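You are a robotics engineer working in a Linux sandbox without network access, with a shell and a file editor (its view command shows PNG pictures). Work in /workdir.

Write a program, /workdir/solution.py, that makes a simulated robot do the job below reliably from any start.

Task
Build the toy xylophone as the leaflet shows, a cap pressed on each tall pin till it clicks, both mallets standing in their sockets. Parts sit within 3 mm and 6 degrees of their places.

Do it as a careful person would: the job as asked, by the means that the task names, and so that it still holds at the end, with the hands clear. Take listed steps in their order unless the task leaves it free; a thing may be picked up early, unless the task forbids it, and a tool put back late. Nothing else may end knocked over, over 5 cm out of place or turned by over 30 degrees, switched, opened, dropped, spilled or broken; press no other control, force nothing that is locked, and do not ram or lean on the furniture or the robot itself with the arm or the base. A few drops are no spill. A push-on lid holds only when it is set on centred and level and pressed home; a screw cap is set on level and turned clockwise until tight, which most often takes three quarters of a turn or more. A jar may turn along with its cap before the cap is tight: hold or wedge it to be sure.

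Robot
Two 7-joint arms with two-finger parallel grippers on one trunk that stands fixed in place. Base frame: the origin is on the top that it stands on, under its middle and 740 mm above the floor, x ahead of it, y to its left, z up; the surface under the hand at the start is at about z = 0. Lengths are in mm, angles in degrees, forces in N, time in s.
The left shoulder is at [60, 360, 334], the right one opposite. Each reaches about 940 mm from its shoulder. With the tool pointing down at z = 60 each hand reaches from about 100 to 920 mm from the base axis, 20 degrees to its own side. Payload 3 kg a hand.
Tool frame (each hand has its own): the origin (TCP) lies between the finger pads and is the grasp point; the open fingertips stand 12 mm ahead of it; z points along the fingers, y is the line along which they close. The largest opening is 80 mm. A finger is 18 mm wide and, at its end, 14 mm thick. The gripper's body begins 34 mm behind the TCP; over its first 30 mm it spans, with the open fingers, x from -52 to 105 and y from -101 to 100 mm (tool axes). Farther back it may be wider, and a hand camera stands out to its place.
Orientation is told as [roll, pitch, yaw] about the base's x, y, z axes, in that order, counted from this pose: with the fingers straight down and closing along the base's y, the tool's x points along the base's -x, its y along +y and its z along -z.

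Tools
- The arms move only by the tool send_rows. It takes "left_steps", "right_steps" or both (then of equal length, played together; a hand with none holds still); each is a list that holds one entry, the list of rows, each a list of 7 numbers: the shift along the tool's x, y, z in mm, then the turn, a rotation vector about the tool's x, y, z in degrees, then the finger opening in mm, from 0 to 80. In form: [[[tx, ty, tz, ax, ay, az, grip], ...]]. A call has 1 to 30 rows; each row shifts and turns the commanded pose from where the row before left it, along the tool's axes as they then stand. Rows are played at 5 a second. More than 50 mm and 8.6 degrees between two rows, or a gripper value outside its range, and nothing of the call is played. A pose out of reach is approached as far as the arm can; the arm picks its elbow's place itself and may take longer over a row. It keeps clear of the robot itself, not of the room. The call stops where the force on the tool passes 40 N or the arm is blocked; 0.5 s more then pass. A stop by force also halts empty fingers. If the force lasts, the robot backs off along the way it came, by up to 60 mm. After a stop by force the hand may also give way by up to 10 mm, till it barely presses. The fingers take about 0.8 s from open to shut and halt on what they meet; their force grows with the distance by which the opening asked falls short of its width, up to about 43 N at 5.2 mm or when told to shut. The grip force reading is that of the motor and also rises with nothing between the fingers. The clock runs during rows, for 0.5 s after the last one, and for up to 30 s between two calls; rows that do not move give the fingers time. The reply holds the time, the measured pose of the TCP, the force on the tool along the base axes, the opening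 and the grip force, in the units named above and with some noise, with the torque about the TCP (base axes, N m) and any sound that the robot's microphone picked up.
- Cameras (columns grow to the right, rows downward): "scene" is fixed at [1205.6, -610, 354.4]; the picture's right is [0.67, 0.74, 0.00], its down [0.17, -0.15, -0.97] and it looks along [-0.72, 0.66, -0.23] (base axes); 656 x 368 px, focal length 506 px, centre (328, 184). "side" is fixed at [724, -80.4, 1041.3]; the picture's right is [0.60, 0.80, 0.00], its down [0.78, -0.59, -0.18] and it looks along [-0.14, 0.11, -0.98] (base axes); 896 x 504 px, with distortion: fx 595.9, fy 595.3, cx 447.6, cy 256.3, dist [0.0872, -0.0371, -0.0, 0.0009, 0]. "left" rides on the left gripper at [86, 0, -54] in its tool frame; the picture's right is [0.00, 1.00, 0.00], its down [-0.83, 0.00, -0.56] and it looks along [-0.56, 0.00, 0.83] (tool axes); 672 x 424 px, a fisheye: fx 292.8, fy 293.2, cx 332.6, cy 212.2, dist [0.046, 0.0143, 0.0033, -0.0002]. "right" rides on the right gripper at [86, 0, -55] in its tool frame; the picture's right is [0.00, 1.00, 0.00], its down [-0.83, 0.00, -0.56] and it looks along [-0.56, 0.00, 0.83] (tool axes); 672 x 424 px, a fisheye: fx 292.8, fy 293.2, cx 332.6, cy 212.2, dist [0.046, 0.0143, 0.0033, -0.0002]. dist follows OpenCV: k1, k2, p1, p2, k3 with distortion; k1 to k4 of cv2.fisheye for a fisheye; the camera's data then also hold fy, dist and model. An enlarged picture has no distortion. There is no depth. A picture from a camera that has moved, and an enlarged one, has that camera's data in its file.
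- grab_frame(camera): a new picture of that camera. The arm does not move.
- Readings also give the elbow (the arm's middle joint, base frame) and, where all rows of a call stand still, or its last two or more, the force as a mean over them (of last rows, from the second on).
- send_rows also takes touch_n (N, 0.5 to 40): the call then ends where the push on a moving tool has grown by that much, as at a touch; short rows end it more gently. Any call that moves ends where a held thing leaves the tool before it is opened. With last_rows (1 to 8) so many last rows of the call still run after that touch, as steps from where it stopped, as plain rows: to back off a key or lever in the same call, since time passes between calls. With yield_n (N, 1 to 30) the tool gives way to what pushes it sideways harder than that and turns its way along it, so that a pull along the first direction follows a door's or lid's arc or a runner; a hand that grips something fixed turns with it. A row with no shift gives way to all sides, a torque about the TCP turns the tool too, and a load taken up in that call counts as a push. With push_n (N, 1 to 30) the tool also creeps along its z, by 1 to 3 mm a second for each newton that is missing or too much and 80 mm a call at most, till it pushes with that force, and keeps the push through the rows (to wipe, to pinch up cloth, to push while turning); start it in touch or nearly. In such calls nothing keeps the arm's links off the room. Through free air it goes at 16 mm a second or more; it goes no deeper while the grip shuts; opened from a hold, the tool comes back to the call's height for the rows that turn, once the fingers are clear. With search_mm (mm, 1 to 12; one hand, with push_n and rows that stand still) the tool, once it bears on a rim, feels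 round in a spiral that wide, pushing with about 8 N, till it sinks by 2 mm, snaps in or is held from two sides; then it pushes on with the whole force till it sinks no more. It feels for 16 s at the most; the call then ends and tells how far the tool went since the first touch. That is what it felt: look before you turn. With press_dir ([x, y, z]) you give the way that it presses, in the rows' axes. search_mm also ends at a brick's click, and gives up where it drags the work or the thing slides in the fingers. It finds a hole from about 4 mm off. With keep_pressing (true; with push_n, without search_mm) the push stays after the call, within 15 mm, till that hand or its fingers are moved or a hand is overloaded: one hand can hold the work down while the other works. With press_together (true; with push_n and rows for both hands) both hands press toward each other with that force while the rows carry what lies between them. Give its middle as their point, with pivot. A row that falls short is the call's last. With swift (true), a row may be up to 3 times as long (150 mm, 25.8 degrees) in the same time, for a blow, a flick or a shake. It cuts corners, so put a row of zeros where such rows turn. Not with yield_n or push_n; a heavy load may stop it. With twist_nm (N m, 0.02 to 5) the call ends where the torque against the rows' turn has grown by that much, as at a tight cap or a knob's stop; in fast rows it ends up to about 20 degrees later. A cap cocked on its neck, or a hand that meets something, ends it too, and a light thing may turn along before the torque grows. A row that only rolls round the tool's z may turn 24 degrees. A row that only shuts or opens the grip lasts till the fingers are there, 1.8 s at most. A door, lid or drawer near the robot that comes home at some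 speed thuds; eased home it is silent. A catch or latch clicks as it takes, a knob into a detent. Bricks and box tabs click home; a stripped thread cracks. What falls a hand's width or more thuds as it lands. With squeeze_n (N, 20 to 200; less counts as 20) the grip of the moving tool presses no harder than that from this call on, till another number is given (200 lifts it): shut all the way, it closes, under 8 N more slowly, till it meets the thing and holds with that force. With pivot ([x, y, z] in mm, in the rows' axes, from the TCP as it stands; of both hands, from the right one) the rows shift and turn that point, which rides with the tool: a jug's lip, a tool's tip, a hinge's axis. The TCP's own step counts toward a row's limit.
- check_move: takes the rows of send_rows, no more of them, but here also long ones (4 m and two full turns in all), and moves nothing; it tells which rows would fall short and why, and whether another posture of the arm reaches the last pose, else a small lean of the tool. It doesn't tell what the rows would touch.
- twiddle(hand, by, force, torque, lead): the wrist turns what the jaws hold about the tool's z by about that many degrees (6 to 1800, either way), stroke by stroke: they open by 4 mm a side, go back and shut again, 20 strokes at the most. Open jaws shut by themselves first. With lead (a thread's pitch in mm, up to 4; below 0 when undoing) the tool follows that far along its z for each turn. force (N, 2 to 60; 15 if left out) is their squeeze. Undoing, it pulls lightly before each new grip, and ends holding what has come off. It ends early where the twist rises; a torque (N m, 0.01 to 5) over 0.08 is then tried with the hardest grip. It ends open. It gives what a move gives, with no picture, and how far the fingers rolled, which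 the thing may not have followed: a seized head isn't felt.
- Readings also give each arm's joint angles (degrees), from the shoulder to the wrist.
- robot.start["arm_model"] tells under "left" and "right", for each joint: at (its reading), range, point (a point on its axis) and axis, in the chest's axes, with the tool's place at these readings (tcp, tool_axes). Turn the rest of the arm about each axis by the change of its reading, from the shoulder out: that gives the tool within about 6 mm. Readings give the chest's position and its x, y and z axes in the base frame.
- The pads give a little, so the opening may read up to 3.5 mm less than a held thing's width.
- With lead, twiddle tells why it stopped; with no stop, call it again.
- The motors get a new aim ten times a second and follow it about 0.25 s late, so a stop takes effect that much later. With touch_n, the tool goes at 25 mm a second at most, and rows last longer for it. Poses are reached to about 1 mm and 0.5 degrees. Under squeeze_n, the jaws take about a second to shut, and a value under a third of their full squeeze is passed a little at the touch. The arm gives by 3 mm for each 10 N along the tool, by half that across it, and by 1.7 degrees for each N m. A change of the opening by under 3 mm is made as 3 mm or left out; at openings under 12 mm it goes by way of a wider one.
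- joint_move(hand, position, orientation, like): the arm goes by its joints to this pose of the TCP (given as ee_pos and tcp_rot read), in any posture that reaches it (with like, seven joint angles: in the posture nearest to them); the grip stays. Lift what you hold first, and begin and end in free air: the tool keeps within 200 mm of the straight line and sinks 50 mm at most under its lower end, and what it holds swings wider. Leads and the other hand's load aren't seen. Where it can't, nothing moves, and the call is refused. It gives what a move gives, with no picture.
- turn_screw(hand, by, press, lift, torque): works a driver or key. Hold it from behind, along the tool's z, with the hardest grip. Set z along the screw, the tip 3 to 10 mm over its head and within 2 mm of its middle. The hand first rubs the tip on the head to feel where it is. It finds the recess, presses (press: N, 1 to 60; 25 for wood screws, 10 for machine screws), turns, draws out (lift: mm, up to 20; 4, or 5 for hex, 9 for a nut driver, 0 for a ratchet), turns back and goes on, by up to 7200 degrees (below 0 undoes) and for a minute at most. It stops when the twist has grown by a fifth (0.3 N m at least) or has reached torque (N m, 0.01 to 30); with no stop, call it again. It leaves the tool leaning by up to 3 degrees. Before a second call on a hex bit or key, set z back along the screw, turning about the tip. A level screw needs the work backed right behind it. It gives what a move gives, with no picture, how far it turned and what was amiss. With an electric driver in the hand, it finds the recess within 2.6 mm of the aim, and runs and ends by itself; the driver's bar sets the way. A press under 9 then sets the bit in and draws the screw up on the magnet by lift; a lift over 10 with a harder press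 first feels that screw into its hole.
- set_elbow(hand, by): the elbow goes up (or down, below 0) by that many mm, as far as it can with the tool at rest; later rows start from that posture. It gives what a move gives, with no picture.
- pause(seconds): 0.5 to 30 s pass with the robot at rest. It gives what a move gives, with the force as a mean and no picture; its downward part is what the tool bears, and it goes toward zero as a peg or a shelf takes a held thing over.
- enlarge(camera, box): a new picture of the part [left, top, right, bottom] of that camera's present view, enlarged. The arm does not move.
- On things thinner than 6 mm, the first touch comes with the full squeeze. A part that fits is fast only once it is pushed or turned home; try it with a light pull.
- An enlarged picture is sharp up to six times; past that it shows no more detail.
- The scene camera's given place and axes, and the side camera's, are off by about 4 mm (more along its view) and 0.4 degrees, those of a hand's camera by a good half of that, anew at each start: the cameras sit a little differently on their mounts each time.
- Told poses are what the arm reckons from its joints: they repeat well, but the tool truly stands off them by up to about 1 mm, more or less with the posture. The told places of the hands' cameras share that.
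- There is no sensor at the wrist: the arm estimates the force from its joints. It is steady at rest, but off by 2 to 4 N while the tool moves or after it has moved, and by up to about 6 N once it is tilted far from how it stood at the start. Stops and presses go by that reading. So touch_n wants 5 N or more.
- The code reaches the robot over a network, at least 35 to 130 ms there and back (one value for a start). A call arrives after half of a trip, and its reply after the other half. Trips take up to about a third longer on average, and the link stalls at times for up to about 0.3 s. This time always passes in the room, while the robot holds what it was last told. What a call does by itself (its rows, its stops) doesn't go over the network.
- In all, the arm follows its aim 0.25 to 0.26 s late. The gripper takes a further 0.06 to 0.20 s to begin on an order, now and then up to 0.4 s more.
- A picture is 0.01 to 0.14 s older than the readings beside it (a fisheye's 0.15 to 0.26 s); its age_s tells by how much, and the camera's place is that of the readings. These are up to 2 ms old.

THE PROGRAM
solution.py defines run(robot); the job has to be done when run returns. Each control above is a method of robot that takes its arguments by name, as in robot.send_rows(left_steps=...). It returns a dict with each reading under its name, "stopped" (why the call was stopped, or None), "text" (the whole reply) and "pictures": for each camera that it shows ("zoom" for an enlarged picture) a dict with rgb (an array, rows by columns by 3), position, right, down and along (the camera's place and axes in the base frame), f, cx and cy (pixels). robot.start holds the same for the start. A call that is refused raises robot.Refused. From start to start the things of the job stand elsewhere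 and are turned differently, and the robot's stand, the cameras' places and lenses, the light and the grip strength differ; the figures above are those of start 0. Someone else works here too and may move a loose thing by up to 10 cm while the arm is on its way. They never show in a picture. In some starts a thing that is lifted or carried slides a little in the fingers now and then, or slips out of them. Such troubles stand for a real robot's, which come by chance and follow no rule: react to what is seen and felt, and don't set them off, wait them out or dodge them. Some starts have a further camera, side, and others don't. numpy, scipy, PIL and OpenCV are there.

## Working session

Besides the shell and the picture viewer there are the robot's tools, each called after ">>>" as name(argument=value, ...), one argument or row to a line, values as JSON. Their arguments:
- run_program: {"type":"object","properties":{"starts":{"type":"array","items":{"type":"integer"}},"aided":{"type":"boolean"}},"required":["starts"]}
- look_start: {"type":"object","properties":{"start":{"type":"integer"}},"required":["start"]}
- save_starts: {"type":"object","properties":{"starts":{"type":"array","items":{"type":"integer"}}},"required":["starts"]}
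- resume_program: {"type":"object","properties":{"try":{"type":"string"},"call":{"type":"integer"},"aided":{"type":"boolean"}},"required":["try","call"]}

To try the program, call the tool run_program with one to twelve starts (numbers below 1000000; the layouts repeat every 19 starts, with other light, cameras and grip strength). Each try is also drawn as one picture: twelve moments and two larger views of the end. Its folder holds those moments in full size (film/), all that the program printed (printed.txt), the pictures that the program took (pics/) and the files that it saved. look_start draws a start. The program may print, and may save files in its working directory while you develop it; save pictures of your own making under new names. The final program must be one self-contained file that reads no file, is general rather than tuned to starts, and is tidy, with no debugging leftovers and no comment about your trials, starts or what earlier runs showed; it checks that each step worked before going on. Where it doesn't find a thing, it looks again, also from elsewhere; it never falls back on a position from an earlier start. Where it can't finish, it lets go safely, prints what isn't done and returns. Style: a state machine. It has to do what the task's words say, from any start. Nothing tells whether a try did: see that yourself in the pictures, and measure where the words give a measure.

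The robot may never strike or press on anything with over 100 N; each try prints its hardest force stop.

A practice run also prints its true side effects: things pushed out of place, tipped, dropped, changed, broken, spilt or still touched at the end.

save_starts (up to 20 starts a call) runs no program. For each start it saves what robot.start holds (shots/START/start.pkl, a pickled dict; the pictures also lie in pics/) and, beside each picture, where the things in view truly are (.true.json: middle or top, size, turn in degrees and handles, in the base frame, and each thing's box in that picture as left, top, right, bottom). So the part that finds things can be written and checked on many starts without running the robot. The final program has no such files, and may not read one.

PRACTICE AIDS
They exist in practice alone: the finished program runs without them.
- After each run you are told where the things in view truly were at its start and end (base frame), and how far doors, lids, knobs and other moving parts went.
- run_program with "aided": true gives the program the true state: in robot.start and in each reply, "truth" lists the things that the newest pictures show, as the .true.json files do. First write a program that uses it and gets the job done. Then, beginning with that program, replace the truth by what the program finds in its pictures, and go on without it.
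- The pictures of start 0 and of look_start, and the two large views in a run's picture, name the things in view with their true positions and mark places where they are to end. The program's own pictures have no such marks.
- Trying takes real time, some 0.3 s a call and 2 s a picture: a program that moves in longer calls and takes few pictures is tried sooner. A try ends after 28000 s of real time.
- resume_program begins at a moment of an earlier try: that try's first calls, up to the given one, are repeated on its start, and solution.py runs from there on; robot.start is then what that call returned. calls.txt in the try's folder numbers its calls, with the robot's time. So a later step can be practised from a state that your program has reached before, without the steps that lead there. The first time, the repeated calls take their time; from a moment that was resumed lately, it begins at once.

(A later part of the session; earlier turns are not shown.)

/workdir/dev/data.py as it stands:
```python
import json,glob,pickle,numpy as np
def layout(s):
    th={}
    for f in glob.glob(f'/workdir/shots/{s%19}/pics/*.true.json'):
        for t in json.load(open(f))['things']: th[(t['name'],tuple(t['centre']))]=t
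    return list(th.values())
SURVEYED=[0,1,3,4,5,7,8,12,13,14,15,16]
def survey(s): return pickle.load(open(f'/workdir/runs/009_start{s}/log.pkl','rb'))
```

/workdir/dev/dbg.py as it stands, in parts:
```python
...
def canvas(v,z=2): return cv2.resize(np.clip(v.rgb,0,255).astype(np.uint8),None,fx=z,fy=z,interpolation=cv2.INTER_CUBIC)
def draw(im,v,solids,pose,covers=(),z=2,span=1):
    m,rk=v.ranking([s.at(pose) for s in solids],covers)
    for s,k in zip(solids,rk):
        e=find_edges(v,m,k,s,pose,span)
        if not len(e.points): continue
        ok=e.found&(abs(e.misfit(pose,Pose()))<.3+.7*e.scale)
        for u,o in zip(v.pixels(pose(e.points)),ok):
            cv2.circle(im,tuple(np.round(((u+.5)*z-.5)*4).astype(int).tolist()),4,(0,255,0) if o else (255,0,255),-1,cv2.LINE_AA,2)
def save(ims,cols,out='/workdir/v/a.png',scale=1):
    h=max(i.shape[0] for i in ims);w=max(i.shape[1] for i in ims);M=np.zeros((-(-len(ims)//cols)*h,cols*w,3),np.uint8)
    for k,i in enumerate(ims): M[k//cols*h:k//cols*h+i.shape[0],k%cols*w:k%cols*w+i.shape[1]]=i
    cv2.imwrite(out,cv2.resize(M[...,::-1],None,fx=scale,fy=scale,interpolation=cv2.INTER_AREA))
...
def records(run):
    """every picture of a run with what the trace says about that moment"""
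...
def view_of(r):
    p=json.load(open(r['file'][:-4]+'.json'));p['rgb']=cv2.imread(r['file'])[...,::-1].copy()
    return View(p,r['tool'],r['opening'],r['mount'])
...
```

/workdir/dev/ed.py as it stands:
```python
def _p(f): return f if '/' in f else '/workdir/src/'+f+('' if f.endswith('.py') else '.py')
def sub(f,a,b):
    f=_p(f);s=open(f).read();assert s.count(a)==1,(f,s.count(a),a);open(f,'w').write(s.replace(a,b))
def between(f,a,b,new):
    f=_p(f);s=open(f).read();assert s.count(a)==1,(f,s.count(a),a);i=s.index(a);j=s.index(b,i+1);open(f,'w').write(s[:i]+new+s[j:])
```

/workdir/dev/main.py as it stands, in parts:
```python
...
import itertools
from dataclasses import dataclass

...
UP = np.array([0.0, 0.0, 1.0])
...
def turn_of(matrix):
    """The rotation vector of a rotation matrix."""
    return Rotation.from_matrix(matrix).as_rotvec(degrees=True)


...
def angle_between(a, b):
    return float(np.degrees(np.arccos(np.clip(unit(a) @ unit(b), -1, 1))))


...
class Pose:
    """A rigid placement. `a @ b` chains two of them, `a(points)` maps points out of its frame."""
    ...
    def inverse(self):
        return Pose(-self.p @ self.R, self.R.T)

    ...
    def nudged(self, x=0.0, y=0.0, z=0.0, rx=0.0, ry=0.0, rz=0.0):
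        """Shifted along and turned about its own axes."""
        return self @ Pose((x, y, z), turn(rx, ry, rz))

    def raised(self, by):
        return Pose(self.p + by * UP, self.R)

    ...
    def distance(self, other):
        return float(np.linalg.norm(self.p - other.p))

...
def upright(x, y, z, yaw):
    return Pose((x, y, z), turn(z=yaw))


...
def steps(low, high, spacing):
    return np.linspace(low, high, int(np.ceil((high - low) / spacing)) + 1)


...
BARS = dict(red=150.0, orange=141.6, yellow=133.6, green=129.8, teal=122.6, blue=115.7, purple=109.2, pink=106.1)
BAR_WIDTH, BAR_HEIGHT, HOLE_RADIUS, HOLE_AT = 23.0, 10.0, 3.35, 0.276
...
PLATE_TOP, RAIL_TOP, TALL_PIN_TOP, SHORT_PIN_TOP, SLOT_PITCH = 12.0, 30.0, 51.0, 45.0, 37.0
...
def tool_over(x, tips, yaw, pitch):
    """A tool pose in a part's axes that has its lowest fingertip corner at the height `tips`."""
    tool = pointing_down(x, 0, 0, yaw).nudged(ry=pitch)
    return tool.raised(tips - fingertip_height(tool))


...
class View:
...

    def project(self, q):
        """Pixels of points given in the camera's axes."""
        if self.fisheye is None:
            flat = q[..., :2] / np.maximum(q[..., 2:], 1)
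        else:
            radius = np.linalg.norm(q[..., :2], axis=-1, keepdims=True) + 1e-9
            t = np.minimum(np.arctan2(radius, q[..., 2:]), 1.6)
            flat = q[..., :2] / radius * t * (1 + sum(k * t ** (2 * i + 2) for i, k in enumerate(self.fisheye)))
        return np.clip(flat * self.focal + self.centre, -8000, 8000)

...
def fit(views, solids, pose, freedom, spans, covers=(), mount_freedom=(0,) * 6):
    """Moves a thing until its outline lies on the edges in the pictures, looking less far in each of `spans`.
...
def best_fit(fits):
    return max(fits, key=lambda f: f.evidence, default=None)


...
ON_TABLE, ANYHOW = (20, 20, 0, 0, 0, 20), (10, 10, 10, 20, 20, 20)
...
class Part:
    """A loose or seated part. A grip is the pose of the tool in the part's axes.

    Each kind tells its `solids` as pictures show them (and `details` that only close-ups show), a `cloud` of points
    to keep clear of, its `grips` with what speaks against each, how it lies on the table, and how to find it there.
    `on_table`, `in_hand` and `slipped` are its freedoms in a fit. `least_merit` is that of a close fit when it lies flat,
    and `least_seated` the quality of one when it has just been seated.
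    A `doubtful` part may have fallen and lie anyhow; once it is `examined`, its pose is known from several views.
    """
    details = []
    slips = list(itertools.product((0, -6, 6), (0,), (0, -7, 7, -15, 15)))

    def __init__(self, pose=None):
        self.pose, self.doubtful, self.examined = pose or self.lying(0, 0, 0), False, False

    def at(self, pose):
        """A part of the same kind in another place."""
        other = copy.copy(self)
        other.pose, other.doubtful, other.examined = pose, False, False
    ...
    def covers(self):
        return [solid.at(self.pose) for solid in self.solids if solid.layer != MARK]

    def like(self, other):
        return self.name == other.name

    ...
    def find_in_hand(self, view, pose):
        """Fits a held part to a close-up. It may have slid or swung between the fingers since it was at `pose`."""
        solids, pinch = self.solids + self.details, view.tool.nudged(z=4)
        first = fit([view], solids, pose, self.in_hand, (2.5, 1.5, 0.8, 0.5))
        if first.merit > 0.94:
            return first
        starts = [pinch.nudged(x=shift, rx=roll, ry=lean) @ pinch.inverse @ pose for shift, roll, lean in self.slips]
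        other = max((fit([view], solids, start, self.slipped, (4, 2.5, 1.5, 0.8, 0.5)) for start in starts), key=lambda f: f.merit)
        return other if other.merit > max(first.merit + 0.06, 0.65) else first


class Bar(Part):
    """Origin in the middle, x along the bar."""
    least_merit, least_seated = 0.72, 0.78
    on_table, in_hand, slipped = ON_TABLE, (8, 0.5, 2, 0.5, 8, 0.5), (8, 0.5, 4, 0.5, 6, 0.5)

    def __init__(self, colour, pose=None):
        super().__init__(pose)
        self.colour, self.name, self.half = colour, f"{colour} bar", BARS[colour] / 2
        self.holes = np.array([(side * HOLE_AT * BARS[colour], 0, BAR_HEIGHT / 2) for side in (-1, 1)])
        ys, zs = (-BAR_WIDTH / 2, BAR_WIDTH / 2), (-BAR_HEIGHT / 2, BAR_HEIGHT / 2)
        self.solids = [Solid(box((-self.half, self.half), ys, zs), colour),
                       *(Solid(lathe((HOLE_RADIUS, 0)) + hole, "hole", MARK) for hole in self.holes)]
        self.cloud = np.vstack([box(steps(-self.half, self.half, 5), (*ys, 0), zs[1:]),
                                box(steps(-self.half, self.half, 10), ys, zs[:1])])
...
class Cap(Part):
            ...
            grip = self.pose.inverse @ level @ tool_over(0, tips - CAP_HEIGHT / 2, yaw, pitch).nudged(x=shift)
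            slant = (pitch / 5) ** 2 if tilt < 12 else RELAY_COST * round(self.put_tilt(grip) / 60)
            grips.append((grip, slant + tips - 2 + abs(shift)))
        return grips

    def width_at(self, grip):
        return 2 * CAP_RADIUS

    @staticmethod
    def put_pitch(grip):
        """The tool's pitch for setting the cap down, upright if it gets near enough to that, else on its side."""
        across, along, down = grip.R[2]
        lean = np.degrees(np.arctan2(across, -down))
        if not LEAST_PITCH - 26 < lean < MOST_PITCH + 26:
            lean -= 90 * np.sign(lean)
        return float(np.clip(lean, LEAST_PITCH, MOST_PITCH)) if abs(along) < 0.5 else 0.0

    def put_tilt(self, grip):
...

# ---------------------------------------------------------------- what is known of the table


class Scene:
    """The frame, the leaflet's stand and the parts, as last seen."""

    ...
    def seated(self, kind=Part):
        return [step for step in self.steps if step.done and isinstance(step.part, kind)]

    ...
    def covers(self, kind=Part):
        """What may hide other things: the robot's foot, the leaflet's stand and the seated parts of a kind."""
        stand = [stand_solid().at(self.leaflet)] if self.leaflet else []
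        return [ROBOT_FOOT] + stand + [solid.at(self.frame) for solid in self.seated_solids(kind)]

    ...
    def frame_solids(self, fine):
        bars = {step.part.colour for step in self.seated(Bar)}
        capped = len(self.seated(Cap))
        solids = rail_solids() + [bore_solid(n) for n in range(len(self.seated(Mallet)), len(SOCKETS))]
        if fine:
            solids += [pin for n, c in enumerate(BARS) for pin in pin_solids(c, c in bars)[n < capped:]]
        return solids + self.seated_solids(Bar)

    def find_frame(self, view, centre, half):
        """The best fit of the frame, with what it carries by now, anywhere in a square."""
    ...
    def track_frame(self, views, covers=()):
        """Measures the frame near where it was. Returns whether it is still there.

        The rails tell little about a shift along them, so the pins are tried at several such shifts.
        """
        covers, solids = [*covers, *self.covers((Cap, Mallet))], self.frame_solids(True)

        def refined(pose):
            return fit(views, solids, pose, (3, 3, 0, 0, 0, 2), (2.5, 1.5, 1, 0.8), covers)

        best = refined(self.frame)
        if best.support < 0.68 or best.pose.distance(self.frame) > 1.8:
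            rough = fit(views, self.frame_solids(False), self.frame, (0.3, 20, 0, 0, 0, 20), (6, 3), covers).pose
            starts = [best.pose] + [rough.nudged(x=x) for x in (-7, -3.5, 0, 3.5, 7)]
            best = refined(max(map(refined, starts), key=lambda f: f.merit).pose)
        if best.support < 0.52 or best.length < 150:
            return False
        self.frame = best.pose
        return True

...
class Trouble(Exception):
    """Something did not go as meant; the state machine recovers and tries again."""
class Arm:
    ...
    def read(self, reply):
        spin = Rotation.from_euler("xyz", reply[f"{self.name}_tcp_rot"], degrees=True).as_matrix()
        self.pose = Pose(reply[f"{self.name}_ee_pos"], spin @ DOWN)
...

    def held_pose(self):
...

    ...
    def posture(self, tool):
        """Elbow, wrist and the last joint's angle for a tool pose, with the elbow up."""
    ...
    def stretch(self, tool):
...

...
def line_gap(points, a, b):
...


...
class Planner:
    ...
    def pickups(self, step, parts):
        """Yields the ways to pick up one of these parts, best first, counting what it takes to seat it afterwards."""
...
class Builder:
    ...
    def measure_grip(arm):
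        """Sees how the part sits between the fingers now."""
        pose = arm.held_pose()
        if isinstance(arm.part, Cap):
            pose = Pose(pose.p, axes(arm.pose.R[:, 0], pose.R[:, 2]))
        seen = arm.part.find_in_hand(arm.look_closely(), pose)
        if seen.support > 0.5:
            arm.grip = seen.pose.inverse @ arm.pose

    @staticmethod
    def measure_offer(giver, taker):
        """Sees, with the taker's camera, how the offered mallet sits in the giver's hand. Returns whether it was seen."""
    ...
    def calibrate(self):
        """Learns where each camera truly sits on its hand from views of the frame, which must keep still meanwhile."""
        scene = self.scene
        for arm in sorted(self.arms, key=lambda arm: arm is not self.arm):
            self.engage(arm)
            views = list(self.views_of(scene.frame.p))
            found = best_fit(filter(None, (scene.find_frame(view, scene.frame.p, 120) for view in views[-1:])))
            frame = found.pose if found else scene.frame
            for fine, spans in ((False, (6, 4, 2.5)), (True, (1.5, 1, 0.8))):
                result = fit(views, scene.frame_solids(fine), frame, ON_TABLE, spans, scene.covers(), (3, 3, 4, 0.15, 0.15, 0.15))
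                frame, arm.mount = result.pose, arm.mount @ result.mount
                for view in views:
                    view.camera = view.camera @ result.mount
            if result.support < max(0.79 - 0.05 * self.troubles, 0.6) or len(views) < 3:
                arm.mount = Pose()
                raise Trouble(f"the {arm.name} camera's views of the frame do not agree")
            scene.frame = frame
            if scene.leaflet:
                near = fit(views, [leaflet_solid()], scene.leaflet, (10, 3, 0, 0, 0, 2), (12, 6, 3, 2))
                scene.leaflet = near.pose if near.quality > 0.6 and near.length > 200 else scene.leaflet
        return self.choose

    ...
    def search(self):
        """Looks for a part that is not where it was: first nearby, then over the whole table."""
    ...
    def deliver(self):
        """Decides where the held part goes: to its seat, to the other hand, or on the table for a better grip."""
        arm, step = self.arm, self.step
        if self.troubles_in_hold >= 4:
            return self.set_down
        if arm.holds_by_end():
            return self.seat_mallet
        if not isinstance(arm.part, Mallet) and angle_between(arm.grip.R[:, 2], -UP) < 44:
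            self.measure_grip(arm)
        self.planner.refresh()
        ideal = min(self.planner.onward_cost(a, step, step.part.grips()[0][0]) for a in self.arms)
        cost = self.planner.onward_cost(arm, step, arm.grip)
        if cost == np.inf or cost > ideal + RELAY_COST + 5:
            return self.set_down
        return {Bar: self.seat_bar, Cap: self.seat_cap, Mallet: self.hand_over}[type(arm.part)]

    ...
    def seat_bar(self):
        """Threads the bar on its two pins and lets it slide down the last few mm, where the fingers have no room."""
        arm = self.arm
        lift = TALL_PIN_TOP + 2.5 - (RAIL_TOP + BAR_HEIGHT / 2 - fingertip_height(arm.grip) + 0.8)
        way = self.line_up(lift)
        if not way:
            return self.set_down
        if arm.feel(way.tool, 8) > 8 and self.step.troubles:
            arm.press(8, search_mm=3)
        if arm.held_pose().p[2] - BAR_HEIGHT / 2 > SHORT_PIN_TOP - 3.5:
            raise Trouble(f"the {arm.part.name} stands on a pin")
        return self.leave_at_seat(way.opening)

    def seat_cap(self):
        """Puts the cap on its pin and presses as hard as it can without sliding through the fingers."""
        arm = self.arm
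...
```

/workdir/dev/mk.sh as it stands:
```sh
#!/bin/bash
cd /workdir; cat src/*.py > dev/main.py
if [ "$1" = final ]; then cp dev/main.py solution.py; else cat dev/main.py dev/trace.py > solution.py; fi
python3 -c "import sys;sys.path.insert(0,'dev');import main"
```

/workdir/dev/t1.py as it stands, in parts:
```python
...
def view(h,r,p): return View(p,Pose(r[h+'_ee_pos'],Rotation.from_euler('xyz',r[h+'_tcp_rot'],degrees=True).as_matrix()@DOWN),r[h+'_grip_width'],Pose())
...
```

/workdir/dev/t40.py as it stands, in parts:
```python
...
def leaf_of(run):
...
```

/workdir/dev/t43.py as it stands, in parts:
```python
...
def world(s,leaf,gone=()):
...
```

```bash
cd /workdir/dev; cat > t52.py <<'E'
from t43 import *
for s,run in((3,'031_start79'),(16,'031_start73'),(18,'020_start18'),(7,'031_start64'),(8,'031_start65')):
  for k in (4,5):
    sc,arms,pl=world(s,leaf_of(run),[c+' bar' for c in list(BARS)[:k]])
    for st in sc.steps[:k]: st.done=True
    st=sc.steps[k];parts=[p for p in sc.loose if p.like(st.part)]
    seen={'left':0,'right':0};print(s,st.words,parts[0].pose.p.round())
    for w in itertools.islice(pl.pickups(st,parts),150):
        if seen[w.arm.name]<3:
            seen[w.arm.name]+=1;e,wr,_=w.arm.posture(w.tool)
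            print('   ',w.arm.name,'%.1f'%w.cost,'along %.0f lean %.0f'%(w.grip.p[0],angle_between(w.grip.R[:,2],-UP)),'stretch %.0f/%.0f'%(w.arm.stretch(w.tool),w.arm.stretch(w.tool.raised(85))),'elbow',e.round(),'upper gap %.0f'%line_gap(pl.tall,w.arm.shoulder,e))
E
python3 t52.py
```

```text
3 the teal bar on its pins [185. 318.   5.]
    right 25.4 along 49 lean 0 stretch 648/639 elbow [130. -58. 437.] upper gap 118
    right 29.1 along 49 lean 0 stretch 648/639 elbow [130. -59. 439.] upper gap 119
    right 32.3 along 49 lean 10 stretch 675/667 elbow [141. -53. 410.] upper gap 105
    left 55.4 along 49 lean 30 stretch 199/174 elbow [198. 385. 629.] upper gap 448
    left 58.0 along 49 lean 37 stretch 223/198 elbow [209. 396. 622.] upper gap 448
    left 58.2 along 25 lean 37 stretch 204/177 elbow [208. 388. 623.] upper gap 448
3 the blue bar on its pins [238. 295.   5.]
    right 4.4 along 12 lean 0 stretch 612/602 elbow [140. -74. 470.] upper gap 131
    right 4.7 along 25 lean 0 stretch 623/613 elbow [144. -71. 461.] upper gap 127
    right 4.9 along 12 lean 0 stretch 612/602 elbow [140. -74. 470.] upper gap 131
    left 30.3 along 25 lean 10 stretch 171/135 elbow [208. 330. 624.] upper gap 448
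    left 30.8 along 25 lean 10 stretch 171/135 elbow [208. 330. 624.] upper gap 448
    left 41.8 along 46 lean 20 stretch 202/176 elbow [203. 361. 627.] upper gap 448
16 the teal bar on its pins [216. 326.   5.]
    right 13.1 along 25 lean 10 stretch 678/671 elbow [142. -52. 407.] upper gap 109
    right 13.7 along 25 lean 10 stretch 678/671 elbow [142. -52. 407.] upper gap 109
    right 16.8 along 25 lean 10 stretch 678/671 elbow [142. -53. 408.] upper gap 110
    left 49.0 along 49 lean 20 stretch 186/158 elbow [196. 385. 630.] upper gap 429
    left 49.5 along 49 lean 20 stretch 186/158 elbow [196. 385. 630.] upper gap 429
    left 50.6 along 49 lean 30 stretch 214/190 elbow [199. 400. 626.] upper gap 429
16 the blue bar on its pins [230. 272.   5.]
    right 12.4 along 25 lean 0 stretch 600/590 elbow [140. -79. 479.] upper gap 145
    right 12.9 along 25 lean 0 stretch 600/590 elbow [140. -79. 479.] upper gap 145
    right 13.0 along 12 lean 0 stretch 589/578 elbow [137. -82. 487.] upper gap 149
    left 51.4 along 25 lean 20 stretch 184/153 elbow [201. 334. 627.] upper gap 429
    left 51.4 along 46 lean 20 stretch 195/167 elbow [203. 346. 627.] upper gap 429
    left 51.8 along 25 lean 20 stretch 184/153 elbow [201. 334. 627.] upper gap 429
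18 the teal bar on its pins [224. 348.   5.]
    right 5.8 along 12 lean 0 stretch 659/650 elbow [133. -55. 426.] upper gap 108
    right 6.3 along 12 lean 0 stretch 659/650 elbow [133. -55. 426.] upper gap 108
    right 8.0 along 25 lean 10 stretch 643/632 elbow [130. -57. 435.] upper gap 111
    left 43.5 along 49 lean 20 stretch 200/175 elbow [195. 395. 629.] upper gap 500
    left 44.1 along 49 lean 20 stretch 200/175 elbow [195. 395. 629.] upper gap 500
    left 45.0 along 25 lean 20 stretch 182/154 elbow [195. 386. 630.] upper gap 500
18 the blue bar on its pins [234. 287.   5.]
    right 4.6 along 12 lean 0 stretch 603/593 elbow [139. -77. 477.] upper gap 124
    right 4.8 along 25 lean 0 stretch 614/604 elbow [143. -74. 469.] upper gap 121
    right 5.1 along 12 lean 0 stretch 603/593 elbow [139. -77. 477.] upper gap 124
    left 30.5 along 25 lean 10 stretch 170/135 elbow [206. 323. 624.] upper gap 500
    left 31.0 along 25 lean 10 stretch 170/135 elbow [206. 323. 624.] upper gap 500
    left 41.9 along 46 lean 20 stretch 202/175 elbow [203. 354. 627.] upper gap 500
7 the teal bar on its pins [206. 333.   5.]
    right 16.1 along 25 lean 10 stretch 683/675 elbow [138. -50. 401.] upper gap 104
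    right 16.7 along 25 lean 10 stretch 683/675 elbow [138. -50. 401.] upper gap 104
    right 19.9 along 25 lean 10 stretch 682/675 elbow [138. -50. 402.] upper gap 105
    left 52.0 along 49 lean 20 stretch 179/150 elbow [194. 390. 630.] upper gap 500
    left 52.5 along 49 lean 30 stretch 208/183 elbow [196. 405. 627.] upper gap 500
    left 52.5 along 49 lean 20 stretch 179/150 elbow [194. 390. 630.] upper gap 500
7 the blue bar on its pins [262. 312.   5.]
    right 2.8 along 0 lean 0 stretch 624/614 elbow [147. -72. 460.] upper gap 130
    right 3.2 along -12 lean 0 stretch 614/604 elbow [143. -74. 468.] upper gap 134
    right 3.3 along 12 lean 0 stretch 634/624 elbow [150. -69. 451.] upper gap 126
    left 21.1 along 25 lean 10 stretch 192/163 elbow [208. 346. 625.] upper gap 500
    left 21.7 along 25 lean 10 stretch 192/163 elbow [208. 346. 625.] upper gap 500
    left 22.1 along 12 lean 10 stretch 184/153 elbow [207. 339. 625.] upper gap 500
8 the teal bar on its pins [313. 313.   5.]
    right 2.9 along 0 lean 0 stretch 641/632 elbow [168. -72. 444.] upper gap 149
    right 3.3 along -12 lean 0 stretch 637/627 elbow [172. -75. 449.] upper gap 151
    right 4.8 along -25 lean 0 stretch 632/623 elbow [176. -79. 453.] upper gap 152
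    left 6.4 along -25 lean 10 stretch 246/225 elbow [211. 319. 621.] upper gap 490
    left 6.3 along -12 lean 10 stretch 235/213 elbow [209. 323. 622.] upper gap 491
    left 8.0 along 0 lean 10 stretch 225/202 elbow [208. 327. 623.] upper gap 491
8 the blue bar on its pins [230. 272.   5.]
    right 12.4 along 25 lean 0 stretch 600/590 elbow [140. -79. 479.] upper gap 174
    right 12.9 along 25 lean 0 stretch 600/590 elbow [140. -79. 479.] upper gap 174
    right 13.0 along 12 lean 0 stretch 589/578 elbow [137. -82. 487.] upper gap 179
    left 51.4 along 25 lean 20 stretch 184/153 elbow [201. 334. 627.] upper gap 492
    left 51.4 along 46 lean 20 stretch 195/167 elbow [203. 346. 627.] upper gap 493
    left 51.8 along 25 lean 20 stretch 184/153 elbow [201. 334. 627.] upper gap 492
```

```bash
cd /workdir/dev; cat > t53.py <<'E'
import re,glob,numpy as np,collections
D=collections.defaultdict(list)
for f in sorted(glob.glob('/workdir/runs/0[23]*/trace.txt')):
    run=f.split('/')[-2]
    if run<'020' or run in('030_start8','031_start63','031_start69'): continue
    cur=[];st=None;call=None
    def flush():
        if cur:
            kind='bare' if st[1].startswith('the red') and st[0]=='seat_bar' else 'bar' if st[1].startswith('the') else 'cap' if 'a cap' in st[1] else 'mallet'
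            D[kind].append((*cur[-1],len(cur),run,call,st[0],st[1][:16]))
        cur.clear()
    for l in open(f):
        m=re.match(r'    fit track_frame (\[.*?\]).* d (\[.*?\]) .*n(\d+) s(\S+) f(\S+) b(\S+)',l)
        if m: n,s,_,b=map(float,m.groups()[2:]);cur.append((round((s+2*b)/3,2),s,b,n));continue
        flush()
        m=re.match(r'STATE (\S+) (.*) (left|right) t=',l)
        if m: st=m.groups()
        m=re.match(r'  #(\d+) grab',l)
        if m: call=int(m.group(1))
for k,v in D.items():
    v2=[x for x in v if x[1]>=.52]
    m=np.array([x[0] for x in v2]);print(k,len(v),'refused',len(v)-len(v2),np.percentile(m,[0,1,2,5,10,25,50]).round(2),'multi',sum(x[4]>1 for x in v))
    for x in sorted(v2)[:8]: print('   ',*x)
E
python3 t53.py
```

```text
bare 40 refused 0 [0.81 0.81 0.82 0.86 0.87 0.9  0.92] multi 6
    0.81 0.84 0.79 632.0 1 022_start44 64 seat_bar the red bar on i
    0.82 0.86 0.8 643.0 1 026_start44 65 seat_bar the red bar on i
    0.86 0.9 0.84 605.0 1 029_start4 65 seat_bar the red bar on i
    0.86 0.91 0.83 608.0 1 020_start3 69 seat_bar the red bar on i
    0.87 0.86 0.88 573.0 1 022_start42 64 seat_bar the red bar on i
    0.87 0.9 0.85 560.0 1 022_start46 71 seat_bar the red bar on i
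    0.87 0.9 0.85 637.0 1 031_start79 67 seat_bar the red bar on i
    0.87 0.92 0.85 616.0 1 029_start6 61 seat_bar the red bar on i
bar 637 refused 1 [0.62 0.68 0.7  0.75 0.77 0.81 0.84] multi 19
    0.62 0.72 0.57 876.0 1 022_start49 183 seat_bar the teal bar on 
    0.64 0.64 0.64 1246.0 9 030_start12 269 check_seat the purple bar o
    0.65 0.74 0.61 1310.0 1 022_start50 206 check_seat the teal bar on 
    0.66 0.75 0.61 1256.0 1 026_start50 183 check_seat the green bar on
    0.67 0.79 0.61 1139.0 1 029_start12 133 check_seat the yellow bar o
    0.68 0.71 0.67 884.0 1 022_start49 225 seat_bar the blue bar on 
    0.68 0.72 0.66 1006.0 1 022_start50 195 seat_bar the teal bar on 
    0.68 0.73 0.66 1222.0 1 022_start49 233 check_seat the blue bar on 
cap 743 refused 4 [0.62 0.67 0.69 0.73 0.75 0.79 0.82] multi 42
    0.62 0.66 0.6 688.0 9 029_start12 874 seat_cap a cap on the pin
    0.63 0.68 0.61 1087.0 9 026_start50 659 check_seat a cap on the blu
    0.63 0.7 0.59 974.0 1 026_start3 795 seat_cap a cap on the gre
    0.64 0.61 0.66 1080.0 9 022_start50 479 check_seat a cap on the tea
    0.65 0.64 0.66 784.0 9 031_start62 666 check_seat a cap on the pin
    0.65 0.73 0.61 687.0 1 029_start12 819 seat_cap a cap on the pin
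    0.67 0.68 0.66 701.0 1 029_start12 877 seat_cap a cap on the pin
    0.67 0.72 0.65 674.0 9 029_start12 816 seat_cap a cap on the pin
mallet 216 refused 0 [0.71 0.74 0.74 0.78 0.8  0.82 0.85] multi 3
    0.71 0.69 0.72 828.0 1 031_start59 824 check_seat a mallet in sock
    0.71 0.74 0.69 814.0 1 029_start12 1012 seat_mallet a mallet in sock
    0.74 0.73 0.74 843.0 1 020_start8 893 check_seat a mallet in sock
    0.74 0.77 0.72 788.0 1 029_start12 947 check_seat a mallet in sock
    0.74 0.78 0.72 860.0 1 029_start12 1023 check_seat a mallet in sock
    0.75 0.71 0.77 707.0 1 031_start59 825 inspect 
    0.75 0.76 0.74 821.0 1 020_start2 683 check_seat a mallet in sock
    0.76 0.77 0.76 1375.0 1 022_start54 831 inspect 
```

```bash
cd /workdir/dev; cat > e.py <<'E'
from ed import *
# frame tracking
between('e_scene','''        best = refined(self.frame)
        if best.support < 0.68''','''        self.frame = best.pose
        return True''','''        best = refined(self.frame)
        if best.merit < 0.68 or best.pose.distance(self.frame) > 1.8:
            rough = fit(views, self.frame_solids(False), self.frame, (0.3, 20, 0, 0, 0, 20), (6, 3), covers).pose
            starts = [best.pose] + [rough.nudged(x=x) for x in steps(-17.5, 17.5, 3.5)]
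            best = refined(max(map(refined, starts), key=lambda f: f.merit).pose)
        if best.merit < 0.52 or best.length < 150:
            return False
''')
sub('e_scene','''    @staticmethod
    def find_leaflet(''','''    def fit_with_mount(self, views):
        """Fits the frame and the camera's place on its hand together: from where the frame was, else from where it seems to be."""
        def refined(pose):
            rough = fit(views, self.frame_solids(False), pose, ON_TABLE, (6, 4, 2.5), self.covers(), MOUNT_PLAY)
            fine = fit([view.remounted(rough.mount) for view in views], self.frame_solids(True), rough.pose, ON_TABLE,
                       (1.5, 1, 0.8), self.covers(), MOUNT_PLAY)
            return replace(fine, mount=rough.mount @ fine.mount)

        fits = [refined(self.frame)]
        if fits[0].merit < 0.78:
            seen = self.find_frame(views[-1], self.frame.p, 160) or fits[0]
            fits += [refined(seen.pose.nudged(x=x)) for x in steps(-18, 18, 6)]
        return max(fits, key=lambda f: f.merit)

    @staticmethod
    def find_leaflet(''')
sub('e_scene','''# ---------------------------------------------------------------- what is known of the table

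''','''# ---------------------------------------------------------------- what is known of the table

MOUNT_PLAY = (3, 3, 4, 0.15, 0.15, 0.15)

''')
sub('a_geometry','import dataclass','import dataclass, replace')
sub('c_vision','''    def project(self, q):''','''    def remounted(self, mount):
        other = copy.copy(self)
        other.camera = self.camera @ mount
        return other

    def project(self, q):''')
between('h_builder','''            found = best_fit(filter(None, (scene.find_frame''','''            if scene.leaflet:
                near''','''            seen = scene.fit_with_mount(views) if len(views) > 2 else None
            if seen and seen.merit > 0.5:
                scene.frame = seen.pose
            if not seen or seen.merit < max(0.76 - 0.04 * self.troubles, 0.62):
                raise Trouble(f"the {arm.name} camera's views of the frame do not agree")
            arm.mount, views = arm.mount @ seen.mount, [view.remounted(seen.mount) for view in views]
''')
sub('h_builder','''            if seen and seen.merit > 0.5:
                scene.frame = seen.pose
''','')
sub('h_builder','''            arm.mount, views = arm.mount @ seen.mount, [view.remounted(seen.mount) for view in views]
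''','''            scene.frame, arm.mount = seen.pose, arm.mount @ seen.mount
            views = [view.remounted(seen.mount) for view in views]
''')
# parts in the hand
between('d_parts','''        starts = [pinch.nudged(x=shift, rx=roll''','''        return other if''','''        starts = [pinch.nudged(rx=roll, ry=lean) @ pinch.inverse @ pose.nudged(x=shift) for shift, roll, lean in self.slips]
        starts = [start for start in starts if np.linalg.norm(start(self.cloud) - pinch.p, axis=1).min() < 20]
        fits = [fit([view], solids, start, self.slipped, (4, 2.5, 1.5, 0.8, 0.5)) for start in starts]
        other = max(fits, key=lambda f: f.merit, default=first)
''')
sub('d_parts','''    on_table, in_hand, slipped = ON_TABLE, (8, 0.5, 2, 0.5, 8, 0.5), (8, 0.5, 4, 0.5, 6, 0.5)
''','''    on_table, in_hand, slipped = ON_TABLE, (8, 0.5, 2, 0.5, 8, 0.5), (8, 0.5, 4, 0.5, 6, 0.5)
    slips = list(itertools.product(range(-72, 73, 9), (0,), (0, -8, 8, -17, 17, -27, 27)))
''')
E
python3 e.py; ./mk.sh; cat > t54.py <<'E'
from dbg import *
for run in('031_start63','031_start69','031_start75','030_start8'):
    R=[r for r in records(run) if r['state']=='calibrate'][:8]
    t=open(f'/workdir/runs/{run}/trace.txt').read();m=re.search(r'    frame (\[.*?\]) y(\S+) t\S+ leaflet (\[.*?\]) y(\S+)',t)
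    sc=Scene();sc.frame=upright(*ast.literal_eval(m.group(1)),float(m.group(2)));sc.leaflet=upright(*ast.literal_eval(m.group(3)),float(m.group(4)))
    for part in(R[:4],R[4:]):
      for off in(0,14):
        keep=sc.frame;sc.frame=keep.nudged(x=off)
        t0=time.time();f=sc.fit_with_mount([view_of(dict(r,mount=Pose())) for r in part]);sc.frame=keep
        print(run,part[0]['arm'],off,f.pose.p.round(1),round(f.pose.yaw,1),'merit %.2f'%f.merit,f.mount.p.round(1),turn_of(f.mount.R).round(2),'%.1fs'%(time.time()-t0))
E
python3 t54.py
cat > t55.py <<'E'
from dbg import *
ims=[]
for a in '031_start75:150 031_start75:153 020_start3:294 031_start79:215 026_start3:346 022_start55:63 030_start12:62 031_start63:431 031_start63:434 031_start63:600 030_start8:422'.split():
    run,c=a.split(':');r=[r for r in records(run) if r['call']==int(c)][0];v=view_of(r)
    L=open(f'/workdir/runs/{run}/trace.txt').read().splitlines();i=[k for k,l in enumerate(L) if l.startswith('  #%s enl'%c)][0]
    m=re.match(r'    fit find_in_hand (\[.*?\]) y(\S+) t(\S+) d (\[.*?\]) (\[.*?\])',L[i+1])
    g=[l for l in L[:i] if l.startswith('    way')][-1];mg=re.search(r'grip (\[.*?\]) y(\S+) t(\S+)',g);gp=ast.literal_eval(mg.group(1));gy=float(mg.group(2));gt=float(mg.group(3))
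    bar=Bar(r['words'].split()[1])
    cands=[Pose(gp,tool_over(0,0,gy+180,s*gt).R) for s in(1,-1)]
    pose=min((v.tool@g.inverse for g in cands),key=lambda p:p.distance(Pose(ast.literal_eval(m.group(1)))))
    t0=time.time();f=bar.find_in_hand(v,pose);d=pose.inverse@f.pose
    print(a,'merit %.2f n%d'%(f.merit,f.length),d.p.round(1),turn_of(d.R).round(1),'%.1fs'%(time.time()-t0))
    im=canvas(v,1);draw(im,v,bar.solids,f.pose,z=1);ims.append(cv2.resize(im,(450,450),interpolation=cv2.INTER_AREA))
save(ims,4)
E
python3 t55.py
```

```text
031_start63 right 0 [ 552.9 -129.4    0. ] -59.3 merit 0.88 [-2.1  0.4 -3.2] [-0.07  0.15  0.12] 0.7s
031_start63 right 14 [ 552.9 -129.4    0. ] -59.3 merit 0.88 [-2.1  0.4 -3.2] [-0.07  0.15  0.12] 5.0s
031_start63 left 0 [ 553.4 -128.6    0. ] -59.6 merit 0.81 [-1.7 -0.2  8. ] [ 0.28 -0.   -0.02] 0.7s
031_start63 left 14 [ 553.4 -128.6    0. ] -59.6 merit 0.81 [-1.7 -0.2  8. ] [ 0.29 -0.   -0.02] 5.2s
031_start69 right 0 [ 537.1 -139.3    0. ] 40.0 merit 0.85 [ 1.1  2.1 -0. ] [ 0.07 -0.05 -0.05] 0.7s
031_start69 right 14 [ 537.1 -139.3    0. ] 40.0 merit 0.85 [ 1.1  2.  -0. ] [ 0.07 -0.05 -0.05] 5.1s
031_start69 left 0 [ 536.6 -139.8    0. ] 40.2 merit 0.84 [ 3.   1.2 -5.1] [ 0.02  0.03 -0.  ] 0.7s
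031_start69 left 14 [ 536.6 -139.8    0. ] 40.2 merit 0.84 [ 3.   1.2 -5.1] [ 0.02  0.03 -0.  ] 5.1s
031_start75 right 0 [512.1 -41.1   0. ] -173.4 merit 0.87 [-2.3 -0.4 -0.3] [ 0.28 -0.23 -0.18] 0.7s
031_start75 right 14 [512.1 -41.1   0. ] -173.4 merit 0.87 [-2.3 -0.4 -0.3] [ 0.28 -0.23 -0.18] 4.7s
031_start75 left 0 [512.2 -40.    0. ] -173.7 merit 0.87 [-0.9  2.2 -4. ] [ 0.22 -0.05 -0.03] 0.6s
031_start75 left 14 [512.2 -40.    0. ] -173.7 merit 0.88 [-0.9  2.2 -4. ] [ 0.22 -0.05 -0.03] 4.6s
030_start8 right 0 [ 512.7 -104.2    0. ] 142.2 merit 0.53 [0.8 1.2 3.2] [-0.49  0.13  0.07] 4.5s
030_start8 right 14 [ 512.7 -104.1    0. ] 142.3 merit 0.53 [0.8 1.2 3.3] [-0.5   0.12  0.07] 4.5s
030_start8 left 0 [ 513.  -105.7    0. ] 142.0 merit 0.84 [ 3.9 -1.5  2.6] [ 0.17 -0.   -0.02] 4.5s
030_start8 left 14 [ 513.  -105.7    0. ] 142.0 merit 0.84 [ 3.9 -1.5  2.6] [ 0.17 -0.   -0.02] 4.7s
031_start75:150 merit 1.00 n76 [-64.7  -0.4  -1.6] [ 0.  -2.1 -0.2] 3.8s
031_start75:153 merit 0.91 n68 [-67.4   0.1   2.3] [ 0.   4.4 -0.2] 3.5s
020_start3:294 merit 0.94 n110 [  0.9  -1.4 -16.1] [ -0.3 -16.9   1.1] 2.2s
031_start79:215 merit 1.00 n141 [ 1.  -1.5 -9.5] [ -0.2 -10.8   1.2] 2.0s
026_start3:346 merit 0.93 n126 [ 0.6 -1.1 -7.6] [ 0.  -7.8  0.6] 2.2s
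022_start55:63 merit 1.00 n175 [-0.6  0.2 -4.3] [-0.  -0.4 -0.3] 3.3s
030_start12:62 merit 0.76 n170 [0.3 1.  0.6] [-0.1  0.2 -0.2] 3.8s
031_start63:431 merit 0.74 n69 [ 47.7   0.  -15.8] [ 0.  20.2 -0.1] 3.3s
031_start63:434 merit 0.29 n76 [-0.5  0.   0.5] [ 0. -0.  0.] 3.0s
031_start63:600 merit 0.91 n11 [70.5 -0.  17.4] [ -0.  -17.4   0. ] 2.9s
030_start8:422 merit 0.88 n62 [ 5.  -0.6 -3.2] [ 0.  -4.3  0.4] 2.4s
```

View /workdir/v/a.png

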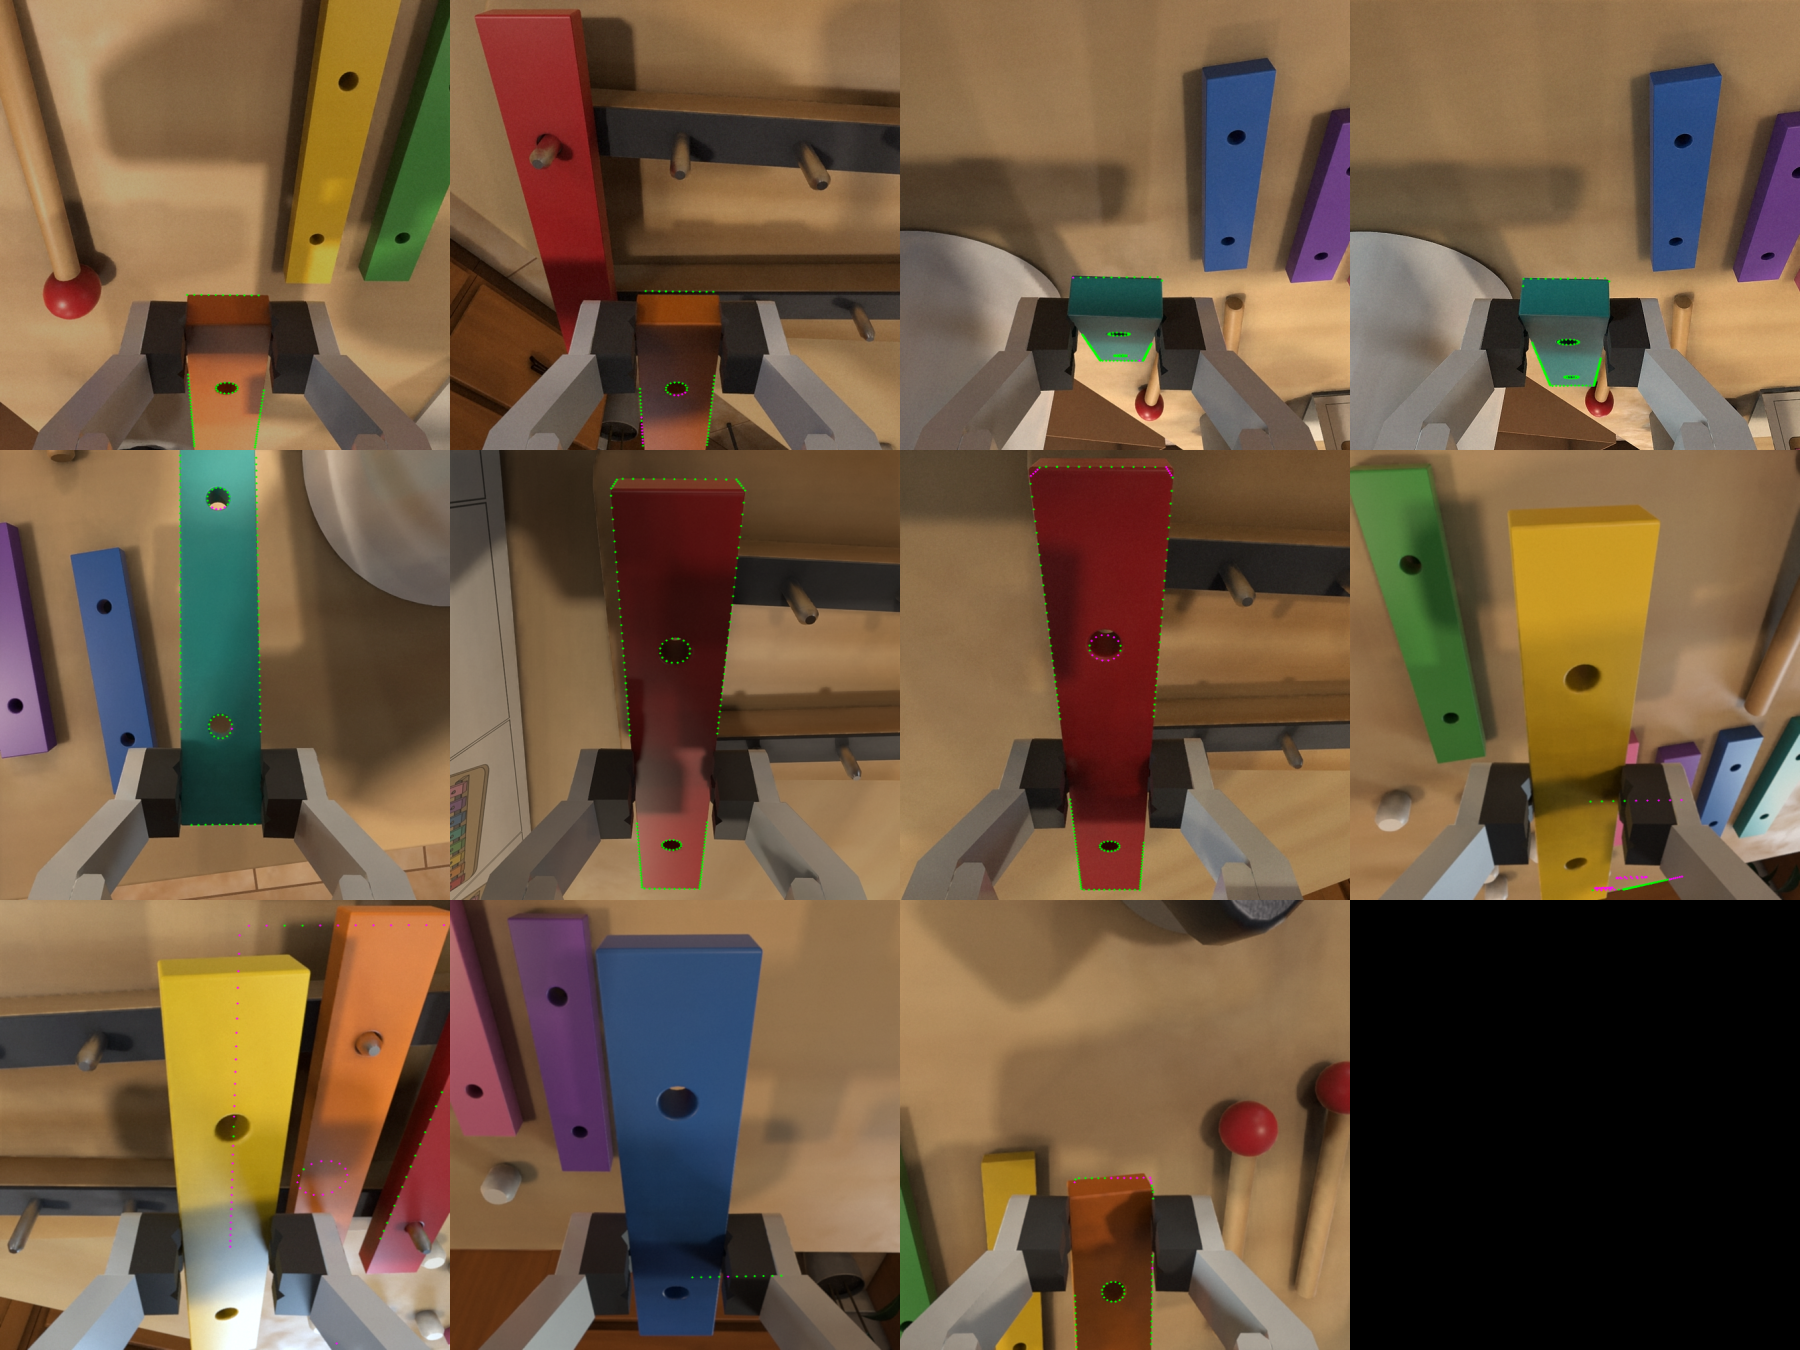

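```bash
cd /workdir/dev; cat > e.py <<'E'
from ed import *
sub('d_parts','''        other = max(fits, key=lambda f: f.merit, default=first)
''','''        other = max((f for f in fits if f.length > 0.35 * first.length), key=lambda f: f.merit, default=first)
''')
sub('d_parts','''`least_merit` is that of a close fit when it lies flat,
    and `least_seated` the quality of one when it has just been seated.''','''A close fit must reach `least_merit` when it lies flat,
    `least_held` before it is seated, and `least_seated` afterwards.''')
sub('d_parts','''    details = []
''','''    details, least_held = [], 0.0
''')
sub('d_parts','least_merit, least_seated = 0.72, 0.78','least_merit, least_held, least_seated = 0.72, 0.6, 0.78')
sub('h_builder','''        """Sees how the part sits between the fingers now."""''','''        """Sees how the part sits between the fingers now. Returns whether that shows well enough to seat it."""''')
sub('h_builder','''            arm.grip = seen.pose.inverse @ arm.pose

''','''            arm.grip = seen.pose.inverse @ arm.pose
        return seen.merit >= arm.part.least_held

''')
sub('h_builder','''            self.measure_grip(arm)
            hover = arm.pose
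''','''            if not self.measure_grip(arm):
                raise Trouble(f"the {arm.part.name} is not to be made out between the fingers")
            hover = arm.pose
''')
sub('h_builder','''        if arm.held_pose().p[2] - BAR_HEIGHT / 2 > SHORT_PIN_TOP - 3.5:
            raise Trouble(f"the {arm.part.name} stands on a pin")
''','''        if arm.held_pose().p[2] - BAR_HEIGHT / 2 > SHORT_PIN_TOP - 3.5:
            raise Trouble(f"the {arm.part.name} stands on a pin")
        self.measure_grip(arm)
        if arm.held_pose()(arm.part.holes)[:, 2].max() - BAR_HEIGHT > SHORT_PIN_TOP - 1:
            raise Trouble(f"a pin has tilted the {arm.part.name} between the fingers")
''')
E
python3 e.py; ./mk.sh; cat res.py; cat drop.py
```

```text
"""res.py RUN 'words of first open step' script  -> solution.py for resume_program; prints the call number"""
from dbg import *
run,words,script=sys.argv[1:4]
L=open(f'/workdir/runs/{run}/trace.txt').read().splitlines()
i=next(i for i,l in enumerate(L) if l.startswith('STATE aim '+words))
i=max(j for j in range(i) if L[j].startswith('STATE choose'))
call=int(re.match(r'  #(\d+)',next(l for l in L[i::-1] if re.match(r'  #\d+ send',l))).group(1))
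R=[r for r in records(run) if r['call']<=call+1]
mounts={h:[r for r in records(run) if r['arm']==h][-1]['mount'] for h in('left','right')}
fr=frame_of([r for r in R if any(f[0]=='track_frame' for f in r['fits'])][-1])
m=re.search(r'leaflet (\[.*?\]) y(\S+)',[l for l in L if l.startswith('    frame')][-1])
pre=f'''

def resumed(robot):
    b=_S['b']=Builder(_Robot(robot));sc=b.scene
    for a,(p,r) in zip(b.arms,{[(mounts[h].p.tolist(),turn_of(mounts[h].R).tolist()) for h in('left','right')]}): a.mount=Pose(p,turn(*r));a.asked=50.
    sc.frame=upright(*{fr.p.tolist()},{fr.yaw});sc.leaflet=upright(*{m.group(1)},{m.group(2)})
    for s in sc.steps[:[s.words for s in sc.steps].index({words!r})]: s.done=True
    b.arm=max(b.arms,key=lambda a:a.pose.distance(a.park));b.step=next(s for s in sc.steps if not s.done)
    sc.note_table(sc.frame(frame_cloud()));sc.note_table(np.array([(380,260),(690,260),(690,0)]));sc.scan(next(b.outlooks()),*WORK_AREA)
    return b
def drive(b,state,until=lambda b,s:False):
    while state and not until(b,state):
        try: state=state()
        except Trouble as t: state=b.after(t)
    return state
def fetch(b):
    drive(b,b.choose,lambda b,s:b.arm.part is not None);return b.arm
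'''
open('/workdir/solution.py','w').write(open('main.py').read()+open('trace.py').read()+pre+open(script).read())
print('resume',run,call)


# ======== dev only: drop parts on purpose to practise the recovery
_send=Arm.send;_D={'left':None,'seen':set(),'rng':None}
def send(self,rows,**o):
    b=_S['b']
    if _D['rng'] is None: _D['rng']=np.random.default_rng(int(abs(b.arms[0].pose.p.sum()*10+b.arms[1].pose.p[0]*1000))+SEED)
    key=(b.step.words,self.name if isinstance(self.part,Mallet) else '') if self.part else None
    if key and key not in _D['seen']:
        _D['seen'].add(key);rng=_D['rng']
        _D['left']=int(rng.integers(3,34)) if rng.random()<CHANCE[type(self.part).__name__] and b.step.words not in _D['seen'] else None
    if key and _D['left'] is not None and not o:
        if len(rows)>_D['left']:
            k,_D['left']=_D['left'],None;_D['seen'].add(b.step.words)
            if k: _send(self,rows[:k])
            _log('DROP',self.part.name,_f(self.held_pose()));r=_D['rng'].uniform(-1,1,3)*(12,12,6)
            if self.held_pose().p[2]<75: r*=0
            if not isinstance(self.part,Mallet) and self.pose.R[2,2]<-.95 and self.held_pose().p[2]>40:
                goal=self.pose.raised(20).nudged(ry=48) if isinstance(self.part,Cap) else self.pose.raised(45).nudged(rx=_D['rng'].choice([-1,1])*_D['rng'].uniform(25,60))
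                b.planner.refresh()
                if b.planner.cost(self,goal,30)<10:
                    _send(self,self.rows(self.path(self.pose,self.pose.raised(goal.p[2]-self.pose.p[2])),0.)+self.rows(self.path(self.pose.raised(goal.p[2]-self.pose.p[2]),goal),0.));_log('DROP tilted');r*=0
            return _send(self,[[r[0],r[1],0,0,0,r[2],self.opening+12]]*2+[[0,0,0,0,0,0,self.opening+12]]*2+[[0,0,0,0,0,0,0.]]*4)
        _D['left']-=len(rows)
    return _send(self,rows,**o)
Arm.send=send
```

```bash
cd /workdir; rm -rf /tmp/src_bak4; cp -r src /tmp/src_bak4; dev/mk.sh
```

```text
(no output)
```

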